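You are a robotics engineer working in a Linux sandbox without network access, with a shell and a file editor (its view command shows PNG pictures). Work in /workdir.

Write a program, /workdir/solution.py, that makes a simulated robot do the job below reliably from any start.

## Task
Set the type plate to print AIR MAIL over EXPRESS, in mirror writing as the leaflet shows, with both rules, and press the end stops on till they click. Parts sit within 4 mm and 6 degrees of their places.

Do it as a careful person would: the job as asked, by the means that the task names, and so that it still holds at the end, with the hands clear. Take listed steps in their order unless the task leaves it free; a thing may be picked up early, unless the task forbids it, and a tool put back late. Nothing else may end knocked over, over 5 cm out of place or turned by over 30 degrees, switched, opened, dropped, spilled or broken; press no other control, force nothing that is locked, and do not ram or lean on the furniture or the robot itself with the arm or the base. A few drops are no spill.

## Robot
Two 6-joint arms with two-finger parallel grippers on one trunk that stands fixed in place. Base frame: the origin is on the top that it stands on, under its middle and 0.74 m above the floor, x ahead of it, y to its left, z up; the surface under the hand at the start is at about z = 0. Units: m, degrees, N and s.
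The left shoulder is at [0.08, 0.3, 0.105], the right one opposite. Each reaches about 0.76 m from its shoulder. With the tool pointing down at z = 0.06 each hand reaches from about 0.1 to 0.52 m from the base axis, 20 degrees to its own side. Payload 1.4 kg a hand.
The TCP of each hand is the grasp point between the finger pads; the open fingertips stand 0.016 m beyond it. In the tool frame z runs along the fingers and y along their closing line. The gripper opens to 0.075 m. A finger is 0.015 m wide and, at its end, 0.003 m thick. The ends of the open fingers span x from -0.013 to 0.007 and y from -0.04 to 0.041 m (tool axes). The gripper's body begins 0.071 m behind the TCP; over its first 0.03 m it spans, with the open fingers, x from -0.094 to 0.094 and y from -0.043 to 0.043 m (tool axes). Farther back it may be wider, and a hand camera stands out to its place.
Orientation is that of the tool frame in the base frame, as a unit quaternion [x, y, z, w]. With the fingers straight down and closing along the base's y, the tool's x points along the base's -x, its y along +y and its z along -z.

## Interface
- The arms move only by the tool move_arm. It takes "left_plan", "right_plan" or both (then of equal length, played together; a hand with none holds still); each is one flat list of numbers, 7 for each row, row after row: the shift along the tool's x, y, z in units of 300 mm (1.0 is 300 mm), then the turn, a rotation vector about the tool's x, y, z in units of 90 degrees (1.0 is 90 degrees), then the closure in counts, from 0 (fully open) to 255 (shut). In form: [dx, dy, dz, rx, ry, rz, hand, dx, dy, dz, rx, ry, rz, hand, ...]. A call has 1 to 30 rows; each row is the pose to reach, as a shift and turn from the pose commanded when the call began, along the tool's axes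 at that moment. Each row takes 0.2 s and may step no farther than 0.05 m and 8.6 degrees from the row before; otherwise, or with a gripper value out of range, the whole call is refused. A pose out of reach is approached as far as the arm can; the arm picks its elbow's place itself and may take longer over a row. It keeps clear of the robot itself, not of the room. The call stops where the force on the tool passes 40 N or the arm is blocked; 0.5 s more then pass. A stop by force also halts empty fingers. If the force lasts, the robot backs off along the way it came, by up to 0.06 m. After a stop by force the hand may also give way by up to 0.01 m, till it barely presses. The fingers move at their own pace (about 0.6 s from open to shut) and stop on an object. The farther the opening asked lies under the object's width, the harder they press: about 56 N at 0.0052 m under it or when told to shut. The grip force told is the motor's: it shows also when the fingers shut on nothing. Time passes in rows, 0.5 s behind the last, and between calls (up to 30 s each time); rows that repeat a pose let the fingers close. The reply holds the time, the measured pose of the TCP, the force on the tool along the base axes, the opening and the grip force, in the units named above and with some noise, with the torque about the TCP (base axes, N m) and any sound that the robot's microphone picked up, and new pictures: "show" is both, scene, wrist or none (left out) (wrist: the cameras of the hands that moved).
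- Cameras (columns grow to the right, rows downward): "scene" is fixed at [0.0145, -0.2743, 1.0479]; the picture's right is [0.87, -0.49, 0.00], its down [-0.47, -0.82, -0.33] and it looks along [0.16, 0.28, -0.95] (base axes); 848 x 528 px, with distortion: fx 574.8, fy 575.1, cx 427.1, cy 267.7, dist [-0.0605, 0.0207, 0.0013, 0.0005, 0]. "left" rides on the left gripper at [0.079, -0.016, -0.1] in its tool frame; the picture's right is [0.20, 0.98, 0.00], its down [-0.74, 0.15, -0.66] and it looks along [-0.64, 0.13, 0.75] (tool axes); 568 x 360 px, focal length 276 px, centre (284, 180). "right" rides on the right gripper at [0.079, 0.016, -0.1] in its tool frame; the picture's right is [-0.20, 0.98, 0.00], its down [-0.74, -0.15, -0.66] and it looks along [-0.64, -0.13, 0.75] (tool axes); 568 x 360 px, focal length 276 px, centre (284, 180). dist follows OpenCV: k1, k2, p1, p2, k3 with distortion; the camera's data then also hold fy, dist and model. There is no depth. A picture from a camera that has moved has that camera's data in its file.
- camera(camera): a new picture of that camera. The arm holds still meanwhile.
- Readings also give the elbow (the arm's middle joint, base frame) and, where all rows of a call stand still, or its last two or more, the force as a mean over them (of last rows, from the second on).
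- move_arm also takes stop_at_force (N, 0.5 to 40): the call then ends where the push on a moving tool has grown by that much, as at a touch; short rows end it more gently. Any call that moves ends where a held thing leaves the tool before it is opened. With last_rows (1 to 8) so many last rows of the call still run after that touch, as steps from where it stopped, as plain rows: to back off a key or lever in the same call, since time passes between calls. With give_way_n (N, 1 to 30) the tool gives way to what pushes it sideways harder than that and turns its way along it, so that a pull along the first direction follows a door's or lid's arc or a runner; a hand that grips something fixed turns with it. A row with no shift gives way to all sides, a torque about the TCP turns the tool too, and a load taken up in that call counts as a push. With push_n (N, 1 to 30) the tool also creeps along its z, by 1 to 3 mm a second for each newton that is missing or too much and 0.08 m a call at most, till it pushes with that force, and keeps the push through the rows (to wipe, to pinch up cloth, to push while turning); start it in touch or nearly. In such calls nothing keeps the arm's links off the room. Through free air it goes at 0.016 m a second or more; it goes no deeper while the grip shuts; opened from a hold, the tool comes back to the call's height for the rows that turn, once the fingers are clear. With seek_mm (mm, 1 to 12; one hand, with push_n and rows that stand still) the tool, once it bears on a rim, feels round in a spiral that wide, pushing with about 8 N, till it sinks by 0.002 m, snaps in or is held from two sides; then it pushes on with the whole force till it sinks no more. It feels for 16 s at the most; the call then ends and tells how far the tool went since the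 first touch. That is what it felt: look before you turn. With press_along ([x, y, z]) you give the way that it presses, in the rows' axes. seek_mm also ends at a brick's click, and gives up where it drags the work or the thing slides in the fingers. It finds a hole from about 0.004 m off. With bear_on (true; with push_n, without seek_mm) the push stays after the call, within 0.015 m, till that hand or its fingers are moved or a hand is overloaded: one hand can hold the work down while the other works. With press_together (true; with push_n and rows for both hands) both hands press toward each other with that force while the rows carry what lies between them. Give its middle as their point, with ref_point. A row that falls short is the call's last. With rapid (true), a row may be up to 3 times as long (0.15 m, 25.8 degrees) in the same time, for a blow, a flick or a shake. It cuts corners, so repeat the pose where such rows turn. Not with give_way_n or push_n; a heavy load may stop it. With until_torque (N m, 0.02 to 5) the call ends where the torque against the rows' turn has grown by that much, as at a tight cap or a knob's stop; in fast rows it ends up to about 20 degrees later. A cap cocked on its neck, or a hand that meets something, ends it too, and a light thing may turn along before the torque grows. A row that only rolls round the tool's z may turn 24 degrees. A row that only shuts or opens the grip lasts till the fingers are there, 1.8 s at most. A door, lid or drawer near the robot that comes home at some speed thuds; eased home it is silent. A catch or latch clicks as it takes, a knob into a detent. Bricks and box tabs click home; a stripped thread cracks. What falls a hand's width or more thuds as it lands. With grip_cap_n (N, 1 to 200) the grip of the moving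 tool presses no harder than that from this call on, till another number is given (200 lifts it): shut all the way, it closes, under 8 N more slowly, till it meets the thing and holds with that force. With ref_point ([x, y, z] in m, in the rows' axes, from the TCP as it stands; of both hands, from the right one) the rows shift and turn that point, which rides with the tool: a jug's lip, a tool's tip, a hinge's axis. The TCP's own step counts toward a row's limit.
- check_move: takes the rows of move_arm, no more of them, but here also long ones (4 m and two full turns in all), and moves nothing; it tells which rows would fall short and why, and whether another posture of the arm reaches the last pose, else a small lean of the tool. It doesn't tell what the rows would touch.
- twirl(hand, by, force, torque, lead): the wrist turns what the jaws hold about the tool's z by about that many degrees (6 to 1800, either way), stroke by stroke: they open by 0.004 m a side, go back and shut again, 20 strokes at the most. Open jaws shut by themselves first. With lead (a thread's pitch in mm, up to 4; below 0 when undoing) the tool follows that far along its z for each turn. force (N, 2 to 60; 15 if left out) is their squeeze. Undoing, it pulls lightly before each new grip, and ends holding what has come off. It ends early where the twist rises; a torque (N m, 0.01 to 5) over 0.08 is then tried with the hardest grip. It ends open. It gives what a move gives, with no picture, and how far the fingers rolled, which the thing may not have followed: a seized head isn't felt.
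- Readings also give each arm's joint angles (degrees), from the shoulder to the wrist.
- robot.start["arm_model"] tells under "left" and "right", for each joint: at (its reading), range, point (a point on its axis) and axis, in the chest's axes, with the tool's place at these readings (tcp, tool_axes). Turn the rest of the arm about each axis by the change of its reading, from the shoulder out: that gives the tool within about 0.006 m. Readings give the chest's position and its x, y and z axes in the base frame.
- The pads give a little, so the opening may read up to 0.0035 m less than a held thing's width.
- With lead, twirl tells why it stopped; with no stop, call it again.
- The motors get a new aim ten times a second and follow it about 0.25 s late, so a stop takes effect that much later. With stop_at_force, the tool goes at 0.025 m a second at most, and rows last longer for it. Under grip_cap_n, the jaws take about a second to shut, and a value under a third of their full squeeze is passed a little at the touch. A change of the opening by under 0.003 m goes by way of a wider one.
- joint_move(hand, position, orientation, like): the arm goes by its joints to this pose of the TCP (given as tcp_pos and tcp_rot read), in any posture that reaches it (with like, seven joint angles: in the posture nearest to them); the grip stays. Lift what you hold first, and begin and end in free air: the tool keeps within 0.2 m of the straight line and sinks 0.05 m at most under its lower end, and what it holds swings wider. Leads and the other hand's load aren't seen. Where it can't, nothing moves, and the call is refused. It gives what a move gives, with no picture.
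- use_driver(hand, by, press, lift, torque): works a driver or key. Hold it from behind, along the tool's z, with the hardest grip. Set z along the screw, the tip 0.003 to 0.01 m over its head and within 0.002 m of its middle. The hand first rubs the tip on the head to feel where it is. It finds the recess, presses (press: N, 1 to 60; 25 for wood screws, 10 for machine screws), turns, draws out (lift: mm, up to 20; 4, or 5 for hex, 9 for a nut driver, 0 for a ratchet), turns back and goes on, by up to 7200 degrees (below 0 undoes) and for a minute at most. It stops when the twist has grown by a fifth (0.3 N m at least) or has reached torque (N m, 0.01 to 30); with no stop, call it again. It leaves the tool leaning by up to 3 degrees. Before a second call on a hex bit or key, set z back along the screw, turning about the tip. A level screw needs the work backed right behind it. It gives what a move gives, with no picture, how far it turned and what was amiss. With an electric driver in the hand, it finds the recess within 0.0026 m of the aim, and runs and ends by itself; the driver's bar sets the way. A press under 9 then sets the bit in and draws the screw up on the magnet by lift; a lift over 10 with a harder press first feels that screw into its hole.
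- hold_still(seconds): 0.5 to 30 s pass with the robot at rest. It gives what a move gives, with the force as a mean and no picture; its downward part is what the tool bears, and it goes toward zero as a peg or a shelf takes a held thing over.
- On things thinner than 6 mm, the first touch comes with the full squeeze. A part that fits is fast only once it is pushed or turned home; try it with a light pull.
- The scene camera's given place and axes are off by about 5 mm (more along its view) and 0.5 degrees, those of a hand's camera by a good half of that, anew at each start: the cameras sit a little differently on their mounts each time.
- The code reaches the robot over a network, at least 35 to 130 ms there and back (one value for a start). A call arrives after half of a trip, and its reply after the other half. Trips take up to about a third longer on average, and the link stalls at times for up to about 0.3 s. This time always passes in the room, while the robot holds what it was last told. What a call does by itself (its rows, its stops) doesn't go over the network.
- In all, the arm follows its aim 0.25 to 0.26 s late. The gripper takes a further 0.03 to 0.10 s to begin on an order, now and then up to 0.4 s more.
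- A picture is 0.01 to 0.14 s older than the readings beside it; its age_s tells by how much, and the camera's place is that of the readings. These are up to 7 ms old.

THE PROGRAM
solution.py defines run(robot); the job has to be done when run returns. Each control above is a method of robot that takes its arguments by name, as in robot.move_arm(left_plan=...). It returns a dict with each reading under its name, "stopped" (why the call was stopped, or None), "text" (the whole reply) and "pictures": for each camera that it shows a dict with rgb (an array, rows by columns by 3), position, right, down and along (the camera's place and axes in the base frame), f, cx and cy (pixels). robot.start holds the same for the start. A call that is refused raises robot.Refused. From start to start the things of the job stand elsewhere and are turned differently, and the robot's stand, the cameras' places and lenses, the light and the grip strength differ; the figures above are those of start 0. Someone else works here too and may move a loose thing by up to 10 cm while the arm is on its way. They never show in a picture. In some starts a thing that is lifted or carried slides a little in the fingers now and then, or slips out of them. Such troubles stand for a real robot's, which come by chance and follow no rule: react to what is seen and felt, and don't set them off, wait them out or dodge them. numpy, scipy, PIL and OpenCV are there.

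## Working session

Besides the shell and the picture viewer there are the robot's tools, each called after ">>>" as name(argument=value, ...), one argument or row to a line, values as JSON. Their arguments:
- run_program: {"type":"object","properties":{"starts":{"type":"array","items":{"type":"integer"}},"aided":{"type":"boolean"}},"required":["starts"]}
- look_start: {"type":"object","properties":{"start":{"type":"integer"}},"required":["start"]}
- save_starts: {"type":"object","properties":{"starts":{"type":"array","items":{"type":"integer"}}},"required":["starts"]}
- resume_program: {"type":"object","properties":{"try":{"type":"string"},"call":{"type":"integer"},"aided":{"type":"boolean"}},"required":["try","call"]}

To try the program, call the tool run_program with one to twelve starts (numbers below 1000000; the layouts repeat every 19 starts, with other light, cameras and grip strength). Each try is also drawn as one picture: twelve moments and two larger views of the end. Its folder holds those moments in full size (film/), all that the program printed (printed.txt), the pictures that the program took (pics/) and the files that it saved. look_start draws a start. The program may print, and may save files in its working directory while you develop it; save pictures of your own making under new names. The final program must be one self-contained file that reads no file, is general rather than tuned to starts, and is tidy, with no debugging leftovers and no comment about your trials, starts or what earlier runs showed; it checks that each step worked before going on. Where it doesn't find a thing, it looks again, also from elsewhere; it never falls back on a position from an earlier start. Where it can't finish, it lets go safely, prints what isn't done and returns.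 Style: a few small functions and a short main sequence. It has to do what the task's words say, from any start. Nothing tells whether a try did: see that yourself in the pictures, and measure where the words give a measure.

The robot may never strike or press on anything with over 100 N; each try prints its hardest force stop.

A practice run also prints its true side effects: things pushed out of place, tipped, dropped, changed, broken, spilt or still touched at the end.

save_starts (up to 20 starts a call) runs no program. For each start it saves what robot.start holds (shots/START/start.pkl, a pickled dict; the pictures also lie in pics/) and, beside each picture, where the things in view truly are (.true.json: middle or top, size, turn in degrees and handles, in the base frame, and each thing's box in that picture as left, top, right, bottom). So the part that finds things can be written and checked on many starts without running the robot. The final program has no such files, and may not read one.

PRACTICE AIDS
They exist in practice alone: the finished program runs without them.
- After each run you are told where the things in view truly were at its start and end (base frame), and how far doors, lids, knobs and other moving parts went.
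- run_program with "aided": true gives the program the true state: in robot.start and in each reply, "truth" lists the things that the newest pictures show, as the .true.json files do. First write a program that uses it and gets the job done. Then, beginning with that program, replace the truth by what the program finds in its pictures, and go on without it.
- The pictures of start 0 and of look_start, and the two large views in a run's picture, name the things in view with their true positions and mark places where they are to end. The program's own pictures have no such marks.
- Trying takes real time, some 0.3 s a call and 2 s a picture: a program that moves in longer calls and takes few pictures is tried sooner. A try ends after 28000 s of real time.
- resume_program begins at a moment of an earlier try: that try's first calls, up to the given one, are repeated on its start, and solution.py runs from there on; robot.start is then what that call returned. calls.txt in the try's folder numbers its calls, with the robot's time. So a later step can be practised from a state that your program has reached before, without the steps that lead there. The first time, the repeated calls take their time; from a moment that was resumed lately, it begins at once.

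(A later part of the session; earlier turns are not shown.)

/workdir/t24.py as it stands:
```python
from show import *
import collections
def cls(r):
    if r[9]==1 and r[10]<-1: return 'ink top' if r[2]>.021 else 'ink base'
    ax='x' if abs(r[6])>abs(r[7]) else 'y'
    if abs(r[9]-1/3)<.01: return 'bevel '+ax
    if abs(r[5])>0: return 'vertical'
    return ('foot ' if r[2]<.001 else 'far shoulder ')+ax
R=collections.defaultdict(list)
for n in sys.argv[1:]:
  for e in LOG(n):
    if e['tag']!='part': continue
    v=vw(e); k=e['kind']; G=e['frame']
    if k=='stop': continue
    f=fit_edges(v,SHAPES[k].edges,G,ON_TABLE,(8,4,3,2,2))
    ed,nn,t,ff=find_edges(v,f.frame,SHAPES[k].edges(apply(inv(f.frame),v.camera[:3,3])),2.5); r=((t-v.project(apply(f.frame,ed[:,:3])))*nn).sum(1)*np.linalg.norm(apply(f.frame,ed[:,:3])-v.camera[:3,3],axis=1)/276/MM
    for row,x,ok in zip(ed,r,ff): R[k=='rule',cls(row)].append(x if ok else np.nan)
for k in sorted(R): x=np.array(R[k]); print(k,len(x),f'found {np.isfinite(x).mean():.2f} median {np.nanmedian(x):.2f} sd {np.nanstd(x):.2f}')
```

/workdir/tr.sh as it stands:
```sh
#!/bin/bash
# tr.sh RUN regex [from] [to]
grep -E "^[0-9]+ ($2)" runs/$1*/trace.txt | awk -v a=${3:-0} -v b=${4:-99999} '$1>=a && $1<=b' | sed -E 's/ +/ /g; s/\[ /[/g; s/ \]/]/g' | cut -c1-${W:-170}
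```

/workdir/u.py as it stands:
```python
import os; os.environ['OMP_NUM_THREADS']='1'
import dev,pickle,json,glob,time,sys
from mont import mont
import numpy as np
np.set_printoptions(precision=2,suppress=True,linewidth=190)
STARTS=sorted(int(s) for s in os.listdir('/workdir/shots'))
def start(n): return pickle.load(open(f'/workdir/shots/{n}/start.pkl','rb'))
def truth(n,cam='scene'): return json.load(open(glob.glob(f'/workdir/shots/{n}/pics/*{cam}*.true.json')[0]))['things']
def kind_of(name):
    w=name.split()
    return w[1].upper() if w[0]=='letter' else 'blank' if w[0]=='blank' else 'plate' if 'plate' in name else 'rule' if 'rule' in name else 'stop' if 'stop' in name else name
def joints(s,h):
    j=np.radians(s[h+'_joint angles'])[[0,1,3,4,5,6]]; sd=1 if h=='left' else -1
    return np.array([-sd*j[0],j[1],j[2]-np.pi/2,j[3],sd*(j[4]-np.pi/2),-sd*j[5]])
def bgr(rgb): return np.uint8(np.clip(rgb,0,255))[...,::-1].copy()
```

```bash
cd /workdir && grep -h -A12 -i '"name": ".*rule' shots/*/pics/*.true.json | head -40; python3 - <<'E'
import sys; sys.path.insert(0,'/workdir')
from show import *
for n in STARTS:
    for cam in ('scene','left','right'):
        for t in truth(n,cam):
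            if 'rule' in t['name'] or 'stop' in t['name']: print(n,cam,t)
E
```

```text
{"time_s": 0.0, "things": [{"name": "type plate", "centre": [0.36, -0.05, 0.011], "size": [0.208, 0.164, 0.021], "yaw": -90.0, "tilt": 0, "foot_top_z": [0.0, 0.021]}, {"name": "letter a type block", "centre": [0.234, -0.144, 0.012], "size": [0.02, 0.028, 0.023], "yaw": -150.0, "tilt": 0, "foot_top_z": [0.0, 0.023]}, {"name": "letter r type block", "centre": [0.261, 0.191, 0.012], "size": [0.02, 0.028, 0.023], "yaw": 121.0, "tilt": 0, "foot_top_z": [0.0, 0.023]}, {"name": "blank type block", "centre": [0.349, -0.333, 0.01], "size": [0.02, 0.028, 0.02], "yaw": 176.0, "tilt": 0, "foot_top_z": [0.0, 0.02]}, {"name": "letter m type block", "centre": [0.212, 0.22, 0.012], "size": [0.02, 0.028, 0.023], "yaw": -163.0, "tilt": 0, "foot_top_z": [0.0, 0.023]}, {"name": "letter a type block", "centre": [0.562, -0.031, 0.012], "size": [0.02, 0.028, 0.023], "yaw": 160.0, "tilt": 0, "foot_top_z": [0.0, 0.023]}, {"name": "letter i type block", "centre": [0.55, -0.136, 0.012], "size": [0.02, 0.028, 0.023], "yaw": 131.0, "tilt": 0, "foot_top_z": [0.0, 0.023]}, {"name": "letter l type block", "centre": [0.236, 0.094, 0.012], "size": [0.02, 0.028, 0.023], "yaw": -74.0, "tilt": 0, "foot_top_z": [0.0, 0.023]}, {"name": "letter e type block", "centre": [0.245, -0.332, 0.012], "size": [0.02, 0.028, 0.023], "yaw": -2.0, "tilt": 0, "foot_top_z": [0.0, 0.023]}, {"name": "letter x type block", "centre": [0.387, 0.217, 0.012], "size": [0.02, 0.028, 0.023], "yaw": -36.0, "tilt": 0, "foot_top_z": [0.0, 0.023], "box": [142, 18, 202, 77]}, {"name": "letter p type block", "centre": [0.539, -0.292, 0.012], "size": [0.02, 0.028, 0.023], "yaw": 53.0, "tilt": 0, "foot_top_z": [0.0, 0.023]}, {"name": "letter r type block",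 "centre": [0.506, 0.309, 0.012], "size": [0.02, 0.028, 0.023], "yaw": -163.0, "tilt": 0, "foot_top_z": [0.0, 0.023], "box": [256, 185, 287, 215]}, {"name": "letter e type block", "centre": [0.468, 0.216, 0.012], "size": [0.02, 0.028, 0.023], "yaw": -178.0, "tilt": 0, "foot_top_z": [0.0, 0.023], "box": [151, 131, 189, 163]}, {"name": "letter s type block", "centre": [0.439, -0.265, 0.012], "size": [0.02, 0.028, 0.023], "yaw": -168.0, "tilt": 0, "foot_top_z": [0.0, 0.023]}, {"name": "letter s type block", "centre": [0.307, -0.391, 0.012], "size": [0.02, 0.028, 0.023], "yaw": 118.0, "tilt": 0, "foot_top_z": [0.0, 0.023]}, {"name": "type rule", "centre": [0.514, 0.099, 0.012], "size": [0.16, 0.01, 0.023], "yaw": -96.0, "tilt": 0, "foot_top_z": [0.0, 0.023], "box": [0, 148, 133, 197]}]}
--
{"time_s": 0.0, "things": [{"name": "type plate", "centre": [0.36, -0.05, 0.011], "size": [0.208, 0.164, 0.021], "yaw": -90.0, "tilt": 0, "foot_top_z": [0.0, 0.021], "box": [474, 0, 568, 98]}, {"name": "letter a type block", "centre": [0.234, -0.144, 0.012], "size": [0.02, 0.028, 0.023], "yaw": -150.0, "tilt": 0, "foot_top_z": [0.0, 0.023]}, {"name": "letter r type block", "centre": [0.261, 0.191, 0.012], "size": [0.02, 0.028, 0.023], "yaw": 121.0, "tilt": 0, "foot_top_z": [0.0, 0.023]}, {"name": "blank type block", "centre": [0.349, -0.333, 0.01], "size": [0.02, 0.028, 0.02], "yaw": 176.0, "tilt": 0, "foot_top_z": [0.0, 0.02], "box": [192, 0, 246, 45]}, {"name": "letter m type block", "centre": [0.212, 0.22, 0.012], "size": [0.02, 0.028, 0.023], "yaw": -163.0, "tilt": 0, "foot_top_z": [0.0, 0.023]}, {"name": "letter a type block", "centre": [0.562, -0.031, 0.012], "size": [0.02, 0.028, 0.023], "yaw": 160.0, "tilt": 0, "foot_top_z": [0.0, 0.023], "box": [560, 172, 568, 187]}, {"name": "letter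 i type block", "centre": [0.55, -0.136, 0.012], "size": [0.02, 0.028, 0.023], "yaw": 131.0, "tilt": 0, "foot_top_z": [0.0, 0.023], "box": [454, 170, 496, 206]}, {"name": "letter l type block", "centre": [0.236, 0.094, 0.012], "size": [0.02, 0.028, 0.023], "yaw": -74.0, "tilt": 0, "foot_top_z": [0.0, 0.023]}, {"name": "letter e type block", "centre": [0.245, -0.332, 0.012], "size": [0.02, 0.028, 0.023], "yaw": -2.0, "tilt": 0, "foot_top_z": [0.0, 0.023]}, {"name": "letter x type block", "centre": [0.387, 0.217, 0.012], "size": [0.02, 0.028, 0.023], "yaw": -36.0, "tilt": 0, "foot_top_z": [0.0, 0.023]}, {"name": "letter p type block", "centre": [0.539, -0.292, 0.012], "size": [0.02, 0.028, 0.023], "yaw": 53.0, "tilt": 0, "foot_top_z": [0.0, 0.023], "box": [308, 187, 337, 222]}, {"name": "letter r type block", "centre": [0.506, 0.309, 0.012], "size": [0.02, 0.028, 0.023], "yaw": -163.0, "tilt": 0, "foot_top_z": [0.0, 0.023]}, {"name": "letter e type block", "centre": [0.468, 0.216, 0.012], "size": [0.02, 0.028, 0.023], "yaw": -178.0, "tilt": 0, "foot_top_z": [0.0, 0.023]}, {"name": "letter s type block", "centre": [0.439, -0.265, 0.012], "size": [0.02, 0.028, 0.023], "yaw": -168.0, "tilt": 0, "foot_top_z": [0.0, 0.023], "box": [316, 98, 358, 140]}, {"name": "letter s type block", "centre": [0.307, -0.391, 0.012], "size": [0.02, 0.028, 0.023], "yaw": 118.0, "tilt": 0, "foot_top_z": [0.0, 0.023], "box": [107, 0, 130, 7]}, {"name": "type rule", "centre": [0.514, 0.099, 0.012], "size": [0.16, 0.01, 0.023], "yaw": -96.0, "tilt": 0, "foot_top_z": [0.0, 0.023]}]}
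--
{"time_s": 0.0, "things": [{"name": "type plate", "centre": [0.36, -0.05, 0.011], "size": [0.208, 0.164, 0.021], "yaw": -90.0, "tilt": 0, "foot_top_z": [0.0, 0.021], "box": [349, 179, 486, 308]}, {"name": "letter a type block", "centre": [0.234, -0.144, 0.012], "size": [0.02, 0.028, 0.023], "yaw": -150.0, "tilt": 0, "foot_top_z": [0.0, 0.023], "box": [487, 260, 503, 279]}, {"name": "letter r type block", "centre": [0.261, 0.191, 0.012], "size": [0.02, 0.028, 0.023], "yaw": 121.0, "tilt": 0, "foot_top_z": [0.0, 0.023], "box": [328, 348, 348, 364]}, {"name": "blank type block", "centre": [0.349, -0.333, 0.01], "size": [0.02, 0.028, 0.02], "yaw": 176.0, "tilt": 0, "foot_top_z": [0.0, 0.02], "box": [532, 161, 550, 179]}, {"name": "letter m type block", "centre": [0.212, 0.22, 0.012], "size": [0.02, 0.028, 0.023], "yaw": -163.0, "tilt": 0, "foot_top_z": [0.0, 0.023], "box": [329, 378, 348, 397]}, {"name": "letter a type block", "centre": [0.562, -0.031, 0.012], "size": [0.02, 0.028, 0.023], "yaw": 160.0, "tilt": 0, "foot_top_z": [0.0, 0.023], "box": [345, 156, 362, 172]}, {"name": "letter i type block", "centre": [0.55, -0.136, 0.012], "size": [0.02, 0.028, 0.023], "yaw": 131.0, "tilt": 0, "foot_top_z": [0.0, 0.023], "box": [393, 133, 409, 149]}, {"name": "letter l type block", "centre": [0.236, 0.094, 0.012], "size": [0.02, 0.028, 0.023], "yaw": -74.0, "tilt": 0, "foot_top_z": [0.0, 0.023], "box": [380, 329, 398, 347]}, {"name": "letter e type block", "centre": [0.245, -0.332, 0.012], "size": [0.02, 0.028, 0.023], "yaw": -2.0, "tilt": 0, "foot_top_z": [0.0, 0.023], "box": [561, 204, 581, 222]}, {"name": "letter x type block", "centre": [0.387, 0.217, 0.012], "size": [0.02, 0.028, 0.023], "yaw": -36.0, "tilt": 0, "foot_top_z": [0.0, 0.023], "box": [283, 301, 300, 313]}, {"name":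 "letter p type block", "centre": [0.539, -0.292, 0.012], "size": [0.02, 0.028, 0.023], "yaw": 53.0, "tilt": 0, "foot_top_z": [0.0, 0.023], "box": [464, 97, 473, 115]}, {"name": "letter r type block", "centre": [0.506, 0.309, 0.012], "size": [0.02, 0.028, 0.023], "yaw": -163.0, "tilt": 0, "foot_top_z": [0.0, 0.023]}, {"name": "letter e type block", "centre": [0.468, 0.216, 0.012], "size": [0.02, 0.028, 0.023], "yaw": -178.0, "tilt": 0, "foot_top_z": [0.0, 0.023], "box": [260, 263, 279, 281]}, {"name": "letter s type block", "centre": [0.439, -0.265, 0.012], "size": [0.02, 0.028, 0.023], "yaw": -168.0, "tilt": 0, "foot_top_z": [0.0, 0.023], "box": [477, 142, 495, 161]}, {"name": "letter s type block", "centre": [0.307, -0.391, 0.012], "size": [0.02, 0.028, 0.023], "yaw": 118.0, "tilt": 0, "foot_top_z": [0.0, 0.023], "box": [566, 162, 586, 180]}, {"name": "type rule", "centre": [0.514, 0.099, 0.012], "size": [0.16, 0.01, 0.023], "yaw": -96.0, "tilt": 0, "foot_top_z": [0.0, 0.023], "box": [270, 197, 348, 241]}]}
--
{"time_s": 0.0, "things": [{"name": "type plate", "centre": [0.389, -0.12, 0.011], "size": [0.208, 0.164, 0.021], "yaw": 178.0, "tilt": 0, "foot_top_z": [0.0, 0.021]}, {"name": "letter a type block", "centre": [0.299, 0.066, 0.012], "size": [0.02, 0.028, 0.023], "yaw": -50.0, "tilt": 0, "foot_top_z": [0.0, 0.023]}, {"name": "letter i type block", "centre": [0.172, -0.405, 0.012], "size": [0.02, 0.028, 0.023], "yaw": -143.0, "tilt": 0, "foot_top_z": [0.0, 0.023]}, {"name": "letter r type block", "centre": [0.352, 0.051, 0.012], "size": [0.02, 0.028, 0.023], "yaw": 15.0, "tilt": 0, "foot_top_z": [0.0, 0.023]}, {"name": "blank type block", "centre": [0.268, -0.563, 0.01], "size": [0.02, 0.028, 0.02], "yaw": 80.0, "tilt": 0, "foot_top_z": [0.0, 0.02]}, {"name": "letter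 m type block", "centre": [0.525, 0.017, 0.012], "size": [0.02, 0.028, 0.023], "yaw": -55.0, "tilt": 0, "foot_top_z": [0.0, 0.023]}, {"name": "letter a type block", "centre": [0.236, -0.16, 0.012], "size": [0.02, 0.028, 0.023], "yaw": 67.0, "tilt": 0, "foot_top_z": [0.0, 0.023]}, {"name": "letter i type block", "centre": [0.154, -0.045, 0.012], "size": [0.02, 0.028, 0.023], "yaw": -80.0, "tilt": 0, "foot_top_z": [0.0, 0.023]}, {"name": "letter l type block", "centre": [0.301, 0.146, 0.012], "size": [0.02, 0.028, 0.023], "yaw": 18.0, "tilt": 0, "foot_top_z": [0.0, 0.023]}, {"name": "letter e type block", "centre": [0.57, -0.378, 0.012], "size": [0.02, 0.028, 0.023], "yaw": 54.0, "tilt": 0, "foot_top_z": [0.0, 0.023]}, {"name": "letter x type block", "centre": [0.559, 0.119, 0.012], "size": [0.02, 0.028, 0.023], "yaw": -63.0, "tilt": 0, "foot_top_z": [0.0, 0.023], "box": [58, 207, 103, 243]}, {"name": "letter p type block", "centre": [0.53, -0.489, 0.012], "size": [0.02, 0.028, 0.023], "yaw": -141.0, "tilt": 0, "foot_top_z": [0.0, 0.023]}, {"name": "letter r type block", "centre": [0.533, 0.214, 0.012], "size": [0.02, 0.028, 0.023], "yaw": 3.0, "tilt": 0, "foot_top_z": [0.0, 0.023]}, {"name": "letter e type block", "centre": [0.562, -0.141, 0.012], "size": [0.02, 0.028, 0.023], "yaw": 74.0, "tilt": 0, "foot_top_z": [0.0, 0.023]}, {"name": "letter s type block", "centre": [0.34, -0.488, 0.012], "size": [0.02, 0.028, 0.023], "yaw": 127.0, "tilt": 0, "foot_top_z": [0.0, 0.023]}, {"name": "type rule", "centre": [0.445, 0.109, 0.012], "size": [0.16, 0.01, 0.023], "yaw": -60.0, "tilt": 0, "foot_top_z": [0.0, 0.023], "box": [0, 70, 123, 143]}]}
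--
{"time_s": 0.0, "things": [{"name": "type plate", "centre": [0.389, -0.12, 0.011], "size": [0.208, 0.164, 0.021], "yaw": 178.0, "tilt": 0, "foot_top_z": [0.0, 0.021], "box": [395, 0, 568, 162]}, {"name": "letter a type block", "centre": [0.299, 0.066, 0.012], "size": [0.02, 0.028, 0.023], "yaw": -50.0, "tilt": 0, "foot_top_z": [0.0, 0.023]}, {"name": "letter i type block", "centre": [0.172, -0.405, 0.012], "size": [0.02, 0.028, 0.023], "yaw": -143.0, "tilt": 0, "foot_top_z": [0.0, 0.023]}, {"name": "letter r type block", "centre": [0.352, 0.051, 0.012], "size": [0.02, 0.028, 0.023], "yaw": 15.0, "tilt": 0, "foot_top_z": [0.0, 0.023]}, {"name": "blank type block", "centre": [0.268, -0.563, 0.01], "size": [0.02, 0.028, 0.02], "yaw": 80.0, "tilt": 0, "foot_top_z": [0.0, 0.02]}, {"name": "letter m type block", "centre": [0.525, 0.017, 0.012], "size": [0.02, 0.028, 0.023], "yaw": -55.0, "tilt": 0, "foot_top_z": [0.0, 0.023]}, {"name": "letter a type block", "centre": [0.236, -0.16, 0.012], "size": [0.02, 0.028, 0.023], "yaw": 67.0, "tilt": 0, "foot_top_z": [0.0, 0.023]}, {"name": "letter i type block", "centre": [0.154, -0.045, 0.012], "size": [0.02, 0.028, 0.023], "yaw": -80.0, "tilt": 0, "foot_top_z": [0.0, 0.023]}, {"name": "letter l type block", "centre": [0.301, 0.146, 0.012], "size": [0.02, 0.028, 0.023], "yaw": 18.0, "tilt": 0, "foot_top_z": [0.0, 0.023]}, {"name": "letter e type block", "centre": [0.57, -0.378, 0.012], "size": [0.02, 0.028, 0.023], "yaw": 54.0, "tilt": 0, "foot_top_z": [0.0, 0.023], "box": [233, 226, 257, 258]}, {"name": "letter x type block", "centre": [0.559, 0.119, 0.012], "size": [0.02, 0.028, 0.023], "yaw": -63.0, "tilt": 0, "foot_top_z": [0.0, 0.023]}, {"name": "letter p type block", "centre": [0.53, -0.489, 0.012], "size": [0.02, 0.028, 0.023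], "yaw": -141.0, "tilt": 0, "foot_top_z": [0.0, 0.023], "box": [124, 220, 150, 248]}, {"name": "letter r type block", "centre": [0.533, 0.214, 0.012], "size": [0.02, 0.028, 0.023], "yaw": 3.0, "tilt": 0, "foot_top_z": [0.0, 0.023]}, {"name": "letter e type block", "centre": [0.562, -0.141, 0.012], "size": [0.02, 0.028, 0.023], "yaw": 74.0, "tilt": 0, "foot_top_z": [0.0, 0.023], "box": [442, 183, 476, 213]}, {"name": "letter s type block", "centre": [0.34, -0.488, 0.012], "size": [0.02, 0.028, 0.023], "yaw": 127.0, "tilt": 0, "foot_top_z": [0.0, 0.023], "box": [0, 50, 29, 96]}, {"name": "type rule", "centre": [0.445, 0.109, 0.012], "size": [0.16, 0.01, 0.023], "yaw": -60.0, "tilt": 0, "foot_top_z": [0.0, 0.023]}]}
--
{"time_s": 0.0, "things": [{"name": "type plate", "centre": [0.389, -0.12, 0.011], "size": [0.208, 0.164, 0.021], "yaw": 178.0, "tilt": 0, "foot_top_z": [0.0, 0.021], "box": [332, 178, 432, 295]}, {"name": "letter a type block", "centre": [0.299, 0.066, 0.012], "size": [0.02, 0.028, 0.023], "yaw": -50.0, "tilt": 0, "foot_top_z": [0.0, 0.023], "box": [288, 292, 307, 309]}, {"name": "letter i type block", "centre": [0.172, -0.405, 0.012], "size": [0.02, 0.028, 0.023], "yaw": -143.0, "tilt": 0, "foot_top_z": [0.0, 0.023], "box": [544, 304, 557, 319]}, {"name": "letter r type block", "centre": [0.352, 0.051, 0.012], "size": [0.02, 0.028, 0.023], "yaw": 15.0, "tilt": 0, "foot_top_z": [0.0, 0.023], "box": [291, 264, 310, 281]}, {"name": "blank type block", "centre": [0.268, -0.563, 0.01], "size": [0.02, 0.028, 0.02], "yaw": 80.0, "tilt": 0, "foot_top_z": [0.0, 0.02], "box": [605, 237, 619, 253]}, {"name": "letter m type block", "centre": [0.525, 0.017, 0.012], "size": [0.02, 0.028, 0.023], "yaw": -55.0, "tilt": 0, "foot_top_z": [0.0, 0.023], "box": [292, 178, 311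, 195]}, {"name": "letter a type block", "centre": [0.236, -0.16, 0.012], "size": [0.02, 0.028, 0.023], "yaw": 67.0, "tilt": 0, "foot_top_z": [0.0, 0.023], "box": [412, 298, 425, 314]}, {"name": "letter i type block", "centre": [0.154, -0.045, 0.012], "size": [0.02, 0.028, 0.023], "yaw": -80.0, "tilt": 0, "foot_top_z": [0.0, 0.023], "box": [361, 352, 377, 369]}, {"name": "letter l type block", "centre": [0.301, 0.146, 0.012], "size": [0.02, 0.028, 0.023], "yaw": 18.0, "tilt": 0, "foot_top_z": [0.0, 0.023], "box": [248, 300, 267, 316]}, {"name": "letter e type block", "centre": [0.57, -0.378, 0.012], "size": [0.02, 0.028, 0.023], "yaw": 54.0, "tilt": 0, "foot_top_z": [0.0, 0.023]}, {"name": "letter x type block", "centre": [0.559, 0.119, 0.012], "size": [0.02, 0.028, 0.023], "yaw": -63.0, "tilt": 0, "foot_top_z": [0.0, 0.023], "box": [240, 173, 258, 192]}, {"name": "letter p type block", "centre": [0.53, -0.489, 0.012], "size": [0.02, 0.028, 0.023], "yaw": -141.0, "tilt": 0, "foot_top_z": [0.0, 0.023], "box": [533, 123, 551, 141]}, {"name": "letter r type block", "centre": [0.533, 0.214, 0.012], "size": [0.02, 0.028, 0.023], "yaw": 3.0, "tilt": 0, "foot_top_z": [0.0, 0.023], "box": [196, 197, 215, 212]}, {"name": "letter e type block", "centre": [0.562, -0.141, 0.012], "size": [0.02, 0.028, 0.023], "yaw": 74.0, "tilt": 0, "foot_top_z": [0.0, 0.023], "box": [368, 144, 379, 161]}, {"name": "letter s type block", "centre": [0.34, -0.488, 0.012], "size": [0.02, 0.028, 0.023], "yaw": 127.0, "tilt": 0, "foot_top_z": [0.0, 0.023], "box": [556, 210, 575, 228]}, {"name": "type rule", "centre": [0.445, 0.109, 0.012], "size": [0.16, 0.01, 0.023], "yaw": -60.0, "tilt": 0, "foot_top_z": [0.0, 0.023], "box": [230, 205, 296, 264]}]}
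< truncated lines 12-33 >
..., 0.012], "size": [0.16, 0.01, 0.023], "yaw": -162.0, "tilt": 0, "foot_top_z": [0.0, 0.023]}]}
--
{"time_s": 0.0, "things": [{"name": "type plate", "centre": [0.253, -0.096, 0.011], "size": [0.208, 0.164, 0.021], "yaw": 88.0, "tilt": 0, "foot_top_z": [0.0, 0.021], "box": [432, 209, 590, 361]}, {"name": "letter a type block", "centre": [0.334, 0.333, 0.012], "size": [0.02, 0.028, 0.023], "yaw": 98.0, "tilt": 0, "foot_top_z": [0.0, 0.023], "box": [272, 402, 288, 418]}, {"name": "letter r type block", "centre": [0.473, 0.246, 0.012], "size": [0.02, 0.028, 0.023], "yaw": -83.0, "tilt": 0, "foot_top_z": [0.0, 0.023], "box": [263, 301, 280, 319]}, {"name": "blank type block", "centre": [0.469, -0.271, 0.01], "size": [0.02, 0.028, 0.02], "yaw": 36.0, "tilt": 0, "foot_top_z": [0.0, 0.02], "box": [497, 119, 512, 140]}, {"name": "letter m type block", "centre": [0.5, 0.198, 0.012], "size": [0.02, 0.028, 0.023], "yaw": -164.0, "tilt": 0, "foot_top_z": [0.0, 0.023], "box": [271, 270, 292, 292]}, {"name": "letter a type block", "centre": [0.473, -0.09, 0.012], "size": [0.02, 0.028, 0.023], "yaw": -59.0, "tilt": 0, "foot_top_z": [0.0, 0.023], "box": [414, 180, 434, 198]}, {"name": "letter i type block", "centre": [0.303, 0.065, 0.012], "size": [0.02, 0.028, 0.023], "yaw": 63.0, "tilt": 0, "foot_top_z": [0.0, 0.023], "box": [410, 312, 425, 332]}, {"name": "letter l type block", "centre": [0.572, 0.205, 0.012], "size": [0.02, 0.028, 0.023], "yaw": 49.0, "tilt": 0, "foot_top_z": [0.0, 0.023], "box": [245, 242, 260, 262]}, {"name": "letter e type block", "centre": [0.443, -0.168, 0.012], "size": [0.02, 0.028, 0.023], "yaw": 2.0, "tilt": 0, "foot_top_z": [0.0, 0.023], "box": [460, 164, 479, 186]}, {"name": "letter x type block", "centre": [0.179, 0.169, 0.012],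 "size": [0.02, 0.028, 0.023], "yaw": 152.0, "tilt": 0, "foot_top_z": [0.0, 0.023], "box": [408, 414, 427, 430]}, {"name": "letter p type block", "centre": [0.336, -0.376, 0.012], "size": [0.02, 0.028, 0.023], "yaw": -118.0, "tilt": 0, "foot_top_z": [0.0, 0.023], "box": [589, 138, 607, 158]}, {"name": "letter r type block", "centre": [0.544, -0.049, 0.012], "size": [0.02, 0.028, 0.023], "yaw": -145.0, "tilt": 0, "foot_top_z": [0.0, 0.023], "box": [372, 163, 388, 184]}, {"name": "letter e type block", "centre": [0.445, 0.112, 0.012], "size": [0.02, 0.028, 0.023], "yaw": -127.0, "tilt": 0, "foot_top_z": [0.0, 0.023], "box": [335, 265, 349, 284]}, {"name": "letter s type block", "centre": [0.481, -0.045, 0.012], "size": [0.02, 0.028, 0.023], "yaw": 86.0, "tilt": 0, "foot_top_z": [0.0, 0.023], "box": [392, 191, 410, 213]}, {"name": "letter s type block", "centre": [0.159, -0.258, 0.012], "size": [0.02, 0.028, 0.023], "yaw": 55.0, "tilt": 0, "foot_top_z": [0.0, 0.023], "box": [611, 255, 627, 275]}, {"name": "type rule", "centre": [0.499, 0.314, 0.012], "size": [0.16, 0.01, 0.023], "yaw": -162.0, "tilt": 0, "foot_top_z": [0.0, 0.023], "box": [259, 345, 268, 355]}]}
--
{"time_s": 0.0, "things": [{"name": "type plate", "centre": [0.431, -0.205, 0.011], "size": [0.208, 0.164, 0.021], "yaw": -45.0, "tilt": 0, "foot_top_z": [0.0, 0.021]}, {"name": "letter a type block", "centre": [0.2, -0.062, 0.012], "size": [0.02, 0.028, 0.023], "yaw": 98.0, "tilt": 0, "foot_top_z": [0.0, 0.023]}, {"name": "letter i type block", "centre": [0.305, -0.29, 0.012], "size": [0.02, 0.028, 0.023], "yaw": -84.0, "tilt": 0, "foot_top_z": [0.0, 0.023]}, {"name": "blank type block", "centre": [0.559, -0.411, 0.01], "size": [0.02, 0.028, 0.02], "yaw": 173.0, "tilt": 0, "foot_top_z": [0.0, 0.02]}, {"name": "letter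 m type block", "centre": [0.549, -0.115, 0.012], "size": [0.02, 0.028, 0.023], "yaw": 145.0, "tilt": 0, "foot_top_z": [0.0, 0.023]}, {"name": "letter a type block", "centre": [0.334, 0.025, 0.012], "size": [0.02, 0.028, 0.023], "yaw": -60.0, "tilt": 0, "foot_top_z": [0.0, 0.023]}, {"name": "letter i type block", "centre": [0.455, 0.051, 0.012], "size": [0.02, 0.028, 0.023], "yaw": -33.0, "tilt": 0, "foot_top_z": [0.0, 0.023], "box": [0, 154, 42, 191]}, {"name": "letter l type block", "centre": [0.424, -0.004, 0.012], "size": [0.02, 0.028, 0.023], "yaw": -112.0, "tilt": 0, "foot_top_z": [0.0, 0.023]}, {"name": "letter e type block", "centre": [0.259, -0.324, 0.012], "size": [0.02, 0.028, 0.023], "yaw": -31.0, "tilt": 0, "foot_top_z": [0.0, 0.023]}, {"name": "letter x type block", "centre": [0.593, -0.192, 0.012], "size": [0.02, 0.028, 0.023], "yaw": -18.0, "tilt": 0, "foot_top_z": [0.0, 0.023]}, {"name": "letter p type block", "centre": [0.647, -0.3, 0.012], "size": [0.02, 0.028, 0.023], "yaw": 112.0, "tilt": 0, "foot_top_z": [0.0, 0.023]}, {"name": "letter r type block", "centre": [0.326, 0.146, 0.012], "size": [0.02, 0.028, 0.023], "yaw": -1.0, "tilt": 0, "foot_top_z": [0.0, 0.023], "box": [59, 44, 117, 86]}, {"name": "letter e type block", "centre": [0.09, -0.003, 0.012], "size": [0.02, 0.028, 0.023], "yaw": 27.0, "tilt": 0, "foot_top_z": [0.0, 0.023]}, {"name": "letter s type block", "centre": [0.73, -0.257, 0.012], "size": [0.02, 0.028, 0.023], "yaw": -148.0, "tilt": 0, "foot_top_z": [0.0, 0.023]}, {"name": "letter s type block", "centre": [0.552, -0.319, 0.012], "size": [0.02, 0.028, 0.023], "yaw": 47.0, "tilt": 0, "foot_top_z": [0.0, 0.023]}, {"name": "type rule", "centre": [0.153, -0.264, 0.012], "size": [0.16, 0.01, 0.023], "yaw": 123.0, "tilt": 0, "foot_top_z":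 [0.0, 0.023]}]}
--
{"time_s": 0.0, "things": [{"name": "type plate", "centre": [0.431, -0.205, 0.011], "size": [0.208, 0.164, 0.021], "yaw": -45.0, "tilt": 0, "foot_top_z": [0.0, 0.021], "box": [257, 0, 568, 208]}, {"name": "letter a type block", "centre": [0.2, -0.062, 0.012], "size": [0.02, 0.028, 0.023], "yaw": 98.0, "tilt": 0, "foot_top_z": [0.0, 0.023]}, {"name": "letter i type block", "centre": [0.305, -0.29, 0.012], "size": [0.02, 0.028, 0.023], "yaw": -84.0, "tilt": 0, "foot_top_z": [0.0, 0.023]}, {"name": "blank type block", "centre": [0.559, -0.411, 0.01], "size": [0.02, 0.028, 0.02], "yaw": 173.0, "tilt": 0, "foot_top_z": [0.0, 0.02], "box": [220, 221, 239, 245]}, {"name": "letter m type block", "centre": [0.549, -0.115, 0.012], "size": [0.02, 0.028, 0.023], "yaw": 145.0, "tilt": 0, "foot_top_z": [0.0, 0.023], "box": [479, 175, 528, 211]}, {"name": "letter a type block", "centre": [0.334, 0.025, 0.012], "size": [0.02, 0.028, 0.023], "yaw": -60.0, "tilt": 0, "foot_top_z": [0.0, 0.023]}, {"name": "letter i type block", "centre": [0.455, 0.051, 0.012], "size": [0.02, 0.028, 0.023], "yaw": -33.0, "tilt": 0, "foot_top_z": [0.0, 0.023]}, {"name": "letter l type block", "centre": [0.424, -0.004, 0.012], "size": [0.02, 0.028, 0.023], "yaw": -112.0, "tilt": 0, "foot_top_z": [0.0, 0.023]}, {"name": "letter e type block", "centre": [0.259, -0.324, 0.012], "size": [0.02, 0.028, 0.023], "yaw": -31.0, "tilt": 0, "foot_top_z": [0.0, 0.023]}, {"name": "letter x type block", "centre": [0.593, -0.192, 0.012], "size": [0.02, 0.028, 0.023], "yaw": -18.0, "tilt": 0, "foot_top_z": [0.0, 0.023]}, {"name": "letter p type block", "centre": [0.647, -0.3, 0.012], "size": [0.02, 0.028, 0.023], "yaw": 112.0, "tilt": 0, "foot_top_z": [0.0, 0.023], "box": [315, 252, 340, 279]}, {"name": "letter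 r type block", "centre": [0.326, 0.146, 0.012], "size": [0.02, 0.028, 0.023], "yaw": -1.0, "tilt": 0, "foot_top_z": [0.0, 0.023]}, {"name": "letter e type block", "centre": [0.09, -0.003, 0.012], "size": [0.02, 0.028, 0.023], "yaw": 27.0, "tilt": 0, "foot_top_z": [0.0, 0.023]}, {"name": "letter s type block", "centre": [0.73, -0.257, 0.012], "size": [0.02, 0.028, 0.023], "yaw": -148.0, "tilt": 0, "foot_top_z": [0.0, 0.023], "box": [352, 283, 377, 308]}, {"name": "letter s type block", "centre": [0.552, -0.319, 0.012], "size": [0.02, 0.028, 0.023], "yaw": 47.0, "tilt": 0, "foot_top_z": [0.0, 0.023], "box": [285, 203, 313, 236]}, {"name": "type rule", "centre": [0.153, -0.264, 0.012], "size": [0.16, 0.01, 0.023], "yaw": 123.0, "tilt": 0, "foot_top_z": [0.0, 0.023]}]}
--
1 scene {'name': 'type rule', 'centre': [0.514, 0.099, 0.012], 'size': [0.16, 0.01, 0.023], 'yaw': -96.0, 'tilt': 0, 'foot_top_z': [0.0, 0.023], 'box': [270, 197, 348, 241]}
1 left {'name': 'type rule', 'centre': [0.514, 0.099, 0.012], 'size': [0.16, 0.01, 0.023], 'yaw': -96.0, 'tilt': 0, 'foot_top_z': [0.0, 0.023], 'box': [0, 148, 133, 197]}
1 right {'name': 'type rule', 'centre': [0.514, 0.099, 0.012], 'size': [0.16, 0.01, 0.023], 'yaw': -96.0, 'tilt': 0, 'foot_top_z': [0.0, 0.023]}
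2 scene {'name': 'type rule', 'centre': [0.437, 0.329, 0.012], 'size': [0.16, 0.01, 0.023], 'yaw': -104.0, 'tilt': 0, 'foot_top_z': [0.0, 0.023], 'box': [271, 354, 331, 423]}
2 left {'name': 'type rule', 'centre': [0.437, 0.329, 0.012], 'size': [0.16, 0.01, 0.023], 'yaw': -104.0, 'tilt': 0, 'foot_top_z': [0.0, 0.023], 'box': [216, 90, 391, 183]}
2 right {'name': 'type rule', 'centre': [0.437, 0.329, 0.012], 'size': [0.16, 0.01, 0.023], 'yaw': -104.0, 'tilt': 0, 'foot_top_z': [0.0, 0.023]}
4 scene {'name': 'type rule', 'centre': [0.519, 0.058, 0.012], 'size': [0.16, 0.01, 0.023], 'yaw': 82.0, 'tilt': 0, 'foot_top_z': [0.0, 0.023], 'box': [476, 153, 522, 209]}
4 left {'name': 'type rule', 'centre': [0.519, 0.058, 0.012], 'size': [0.16, 0.01, 0.023], 'yaw': 82.0, 'tilt': 0, 'foot_top_z': [0.0, 0.023], 'box': [0, 151, 75, 192]}
4 right {'name': 'type rule', 'centre': [0.519, 0.058, 0.012], 'size': [0.16, 0.01, 0.023], 'yaw': 82.0, 'tilt': 0, 'foot_top_z': [0.0, 0.023]}
13 scene {'name': 'type rule', 'centre': [0.445, 0.109, 0.012], 'size': [0.16, 0.01, 0.023], 'yaw': -60.0, 'tilt': 0, 'foot_top_z': [0.0, 0.023], 'box': [239, 189, 317, 234]}
13 left {'name': 'type rule', 'centre': [0.445, 0.109, 0.012], 'size': [0.16, 0.01, 0.023], 'yaw': -60.0, 'tilt': 0, 'foot_top_z': [0.0, 0.023], 'box': [0, 65, 126, 139]}
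13 right {'name': 'type rule', 'centre': [0.445, 0.109, 0.012], 'size': [0.16, 0.01, 0.023], 'yaw': -60.0, 'tilt': 0, 'foot_top_z': [0.0, 0.023]}
14 scene {'name': 'type rule', 'centre': [0.413, 0.057, 0.012], 'size': [0.16, 0.01, 0.023], 'yaw': -24.0, 'tilt': 0, 'foot_top_z': [0.0, 0.023], 'box': [311, 177, 404, 204]}
14 left {'name': 'type rule', 'centre': [0.413, 0.057, 0.012], 'size': [0.16, 0.01, 0.023], 'yaw': -24.0, 'tilt': 0, 'foot_top_z': [0.0, 0.023], 'box': [0, 59, 13, 192]}
14 right {'name': 'type rule', 'centre': [0.413, 0.057, 0.012], 'size': [0.16, 0.01, 0.023], 'yaw': -24.0, 'tilt': 0, 'foot_top_z': [0.0, 0.023]}
15 scene {'name': 'type rule', 'centre': [0.144, -0.091, 0.012], 'size': [0.16, 0.01, 0.023], 'yaw': 144.0, 'tilt': 0, 'foot_top_z': [0.0, 0.023], 'box': [399, 303, 419, 373]}
15 left {'name': 'type rule', 'centre': [0.144, -0.091, 0.012], 'size': [0.16, 0.01, 0.023], 'yaw': 144.0, 'tilt': 0, 'foot_top_z': [0.0, 0.023]}
15 right {'name': 'type rule', 'centre': [0.144, -0.091, 0.012], 'size': [0.16, 0.01, 0.023], 'yaw': 144.0, 'tilt': 0, 'foot_top_z': [0.0, 0.023]}
17 scene {'name': 'type rule', 'centre': [0.499, 0.314, 0.012], 'size': [0.16, 0.01, 0.023], 'yaw': -162.0, 'tilt': 0, 'foot_top_z': [0.0, 0.023], 'box': [259, 345, 268, 355]}
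17 left {'name': 'type rule', 'centre': [0.499, 0.314, 0.012], 'size': [0.16, 0.01, 0.023], 'yaw': -162.0, 'tilt': 0, 'foot_top_z': [0.0, 0.023], 'box': [265, 115, 299, 254]}
17 right {'name': 'type rule', 'centre': [0.499, 0.314, 0.012], 'size': [0.16, 0.01, 0.023], 'yaw': -162.0, 'tilt': 0, 'foot_top_z': [0.0, 0.023]}
18 scene {'name': 'type rule', 'centre': [0.153, -0.264, 0.012], 'size': [0.16, 0.01, 0.023], 'yaw': 123.0, 'tilt': 0, 'foot_top_z': [0.0, 0.023], 'box': [330, 311, 348, 329]}
18 left {'name': 'type rule', 'centre': [0.153, -0.264, 0.012], 'size': [0.16, 0.01, 0.023], 'yaw': 123.0, 'tilt': 0, 'foot_top_z': [0.0, 0.023]}
18 right {'name': 'type rule', 'centre': [0.153, -0.264, 0.012], 'size': [0.16, 0.01, 0.023], 'yaw': 123.0, 'tilt': 0, 'foot_top_z': [0.0, 0.023]}
20 scene {'name': 'type rule', 'centre': [0.514, 0.099, 0.012], 'size': [0.16, 0.01, 0.023], 'yaw': -96.0, 'tilt': 0, 'foot_top_z': [0.0, 0.023], 'box': [498, 159, 523, 218]}
20 left {'name': 'type rule', 'centre': [0.514, 0.099, 0.012], 'size': [0.16, 0.01, 0.023], 'yaw': -96.0, 'tilt': 0, 'foot_top_z': [0.0, 0.023], 'box': [0, 156, 132, 205]}
20 right {'name': 'type rule', 'centre': [0.514, 0.099, 0.012], 'size': [0.16, 0.01, 0.023], 'yaw': -96.0, 'tilt': 0, 'foot_top_z': [0.0, 0.023]}
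33 scene {'name': 'type rule', 'centre': [0.413, 0.057, 0.012], 'size': [0.16, 0.01, 0.023], 'yaw': -24.0, 'tilt': 0, 'foot_top_z': [0.0, 0.023], 'box': [409, 186, 483, 216]}
33 left {'name': 'type rule', 'centre': [0.413, 0.057, 0.012], 'size': [0.16, 0.01, 0.023], 'yaw': -24.0, 'tilt': 0, 'foot_top_z': [0.0, 0.023], 'box': [0, 57, 21, 193]}
33 right {'name': 'type rule', 'centre': [0.413, 0.057, 0.012], 'size': [0.16, 0.01, 0.023], 'yaw': -24.0, 'tilt': 0, 'foot_top_z': [0.0, 0.023]}
37 scene {'name': 'type rule', 'centre': [0.153, -0.264, 0.012], 'size': [0.16, 0.01, 0.023], 'yaw': 123.0, 'tilt': 0, 'foot_top_z': [0.0, 0.023], 'box': [301, 237, 327, 300]}
37 left {'name': 'type rule', 'centre': [0.153, -0.264, 0.012], 'size': [0.16, 0.01, 0.023], 'yaw': 123.0, 'tilt': 0, 'foot_top_z': [0.0, 0.023]}
37 right {'name': 'type rule', 'centre': [0.153, -0.264, 0.012], 'size': [0.16, 0.01, 0.023], 'yaw': 123.0, 'tilt': 0, 'foot_top_z': [0.0, 0.023]}
56 scene {'name': 'type rule', 'centre': [0.153, -0.264, 0.012], 'size': [0.16, 0.01, 0.023], 'yaw': 123.0, 'tilt': 0, 'foot_top_z': [0.0, 0.023], 'box': [313, 331, 381, 376]}
56 left {'name': 'type rule', 'centre': [0.153, -0.264, 0.012], 'size': [0.16, 0.01, 0.023], 'yaw': 123.0, 'tilt': 0, 'foot_top_z': [0.0, 0.023]}
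56 right {'name': 'type rule', 'centre': [0.153, -0.264, 0.012], 'size': [0.16, 0.01, 0.023], 'yaw': 123.0, 'tilt': 0, 'foot_top_z': [0.0, 0.023]}
123456 scene {'name': 'type rule', 'centre': [0.445, 0.109, 0.012], 'size': [0.16, 0.01, 0.023], 'yaw': -60.0, 'tilt': 0, 'foot_top_z': [0.0, 0.023], 'box': [230, 205, 296, 264]}
123456 left {'name': 'type rule', 'centre': [0.445, 0.109, 0.012], 'size': [0.16, 0.01, 0.023], 'yaw': -60.0, 'tilt': 0, 'foot_top_z': [0.0, 0.023], 'box': [0, 70, 123, 143]}
123456 right {'name': 'type rule', 'centre': [0.445, 0.109, 0.012], 'size': [0.16, 0.01, 0.023], 'yaw': -60.0, 'tilt': 0, 'foot_top_z': [0.0, 0.023]}
```

```bash
cd /workdir && python3 t24.py 017 018_start0 018_start5 | cut -c1-100; W=120 ./tr.sh 018_start5 "part|grasp|held" 9 90 | head -20; python3 show.py 018_start5 2 2.6 "(130,0,450,220)" 18 -18 45 -75
```

```text
(False, 'bevel x') 216 found 0.97 median 0.26 sd 0.24
(False, 'bevel y') 62 found 0.87 median 0.07 sd 0.26
(False, 'far shoulder x') 157 found 1.00 median -0.01 sd 0.26
(False, 'far shoulder y') 349 found 1.00 median 0.02 sd 0.28
(False, 'foot x') 378 found 0.99 median -0.14 sd 0.23
(False, 'foot y') 155 found 1.00 median 0.04 sd 0.22
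(False, 'ink base') 403 found 0.99 median -0.15 sd 0.32
(False, 'ink top') 433 found 1.00 median -0.11 sd 0.23
(False, 'vertical') 756 found 1.00 median 0.05 sd 0.16
(True, 'bevel x') 12 found 1.00 median 0.14 sd 0.10
(True, 'bevel y') 173 found 0.69 median 0.23 sd 0.67
(True, 'far shoulder y') 360 found 0.99 median 0.05 sd 0.20
(True, 'foot x') 20 found 1.00 median -0.07 sd 0.06
(True, 'foot y') 340 found 1.00 median -0.12 sd 0.23
(True, 'ink base') 210 found 1.00 median -0.00 sd 0.14
(True, 'ink top') 210 found 1.00 median -0.22 sd 0.15
(True, 'vertical') 174 found 0.99 median 0.01 sd 0.20
16 part L t=52.8 rule(0.438,0.267,-81) 93 0.95 [2.2 0.2 1.7 -0. 2.1 -0.4]
17 part L t=54.7 rule(0.438,0.262,-82) 97 0.92 [-0.8 0. 1. -0.3 0.2 0.]
18 part L t=56.4 rule(0.439,0.263,-82) 97 0.92 [0. 0.1 0. -0.2 0.2 -0.]
19 grasp L t=56.4 [-0.2 0. 0.6 0. -0. 0.]
20 held L t=59.5 [27, 27, 27, 27, 27, 27, 27] 0.93 [0.3 -0.4 0.5 -0. 0. -0.1]
21 held L t=62.9 [23, 24, 24, 24, 26, 26, 26] 0.82 [0.1 -0.4 0.3 -0.1 0.1 -0.1]
23 held L t=64.4 [25, 25, 26, 26, 25, 26, 28] 0.89 [0.2 -0.4 0.4 -0.1 0.1 -0.1]
26 held L t=66.2 [26] 0.90 [0.1 -0.3 0.3 -0.1 0.2 -0.]
29 held L t=67.5 [20] 0.71 [0. -0.3 0.2 -0.1 0.2 -0.1]
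32 held L t=68.7 [21] 0.75 [0.5 -0.4 0.8 -0.2 -0.1 -0.1]
35 held L t=70.0 [23] 0.79 [0.3 -0.3 0.6 -0.1 -0.1 -0.1]
38 held L t=71.3 [23] 0.79 [-0. -0.3 0.1 -0.1 0.3 -0.]
41 held L t=72.6 [28] 0.97 [0. -0.3 0.2 -0.1 0.2 -0.1]
44 held L t=74.8 [29] 1.00 [0.1 -0.4 0.4 -0.2 0.3 -0.1]
47 held L t=77.6 [25, 24, 24, 24, 24, 25, 25] 0.89 [0.1 -0.4 0.3 -0.1 0.3 -0.1]
50 held L t=79.1 [26] 0.90 [0.2 -0.3 0.4 -0.1 0.2 -0.]
53 held L t=81.8 [26, 25, 25, 25, 26, 27, 28] 0.90 [0.1 -0.4 0.3 -0.1 0.3 -0.1]
56 held L t=83.1 [27, 27, 27, 27, 27, 28, 28] 0.96 [0.1 -0.4 0.4 -0.1 0.3 -0.1]
59 held L t=84.8 [27] 0.93 [0. -0.4 0.3 -0.1 0.4 -0.]
62 held L t=86.0 [28] 0.97 [0. -0.3 0.3 -0.1 0.4 -0.]
```

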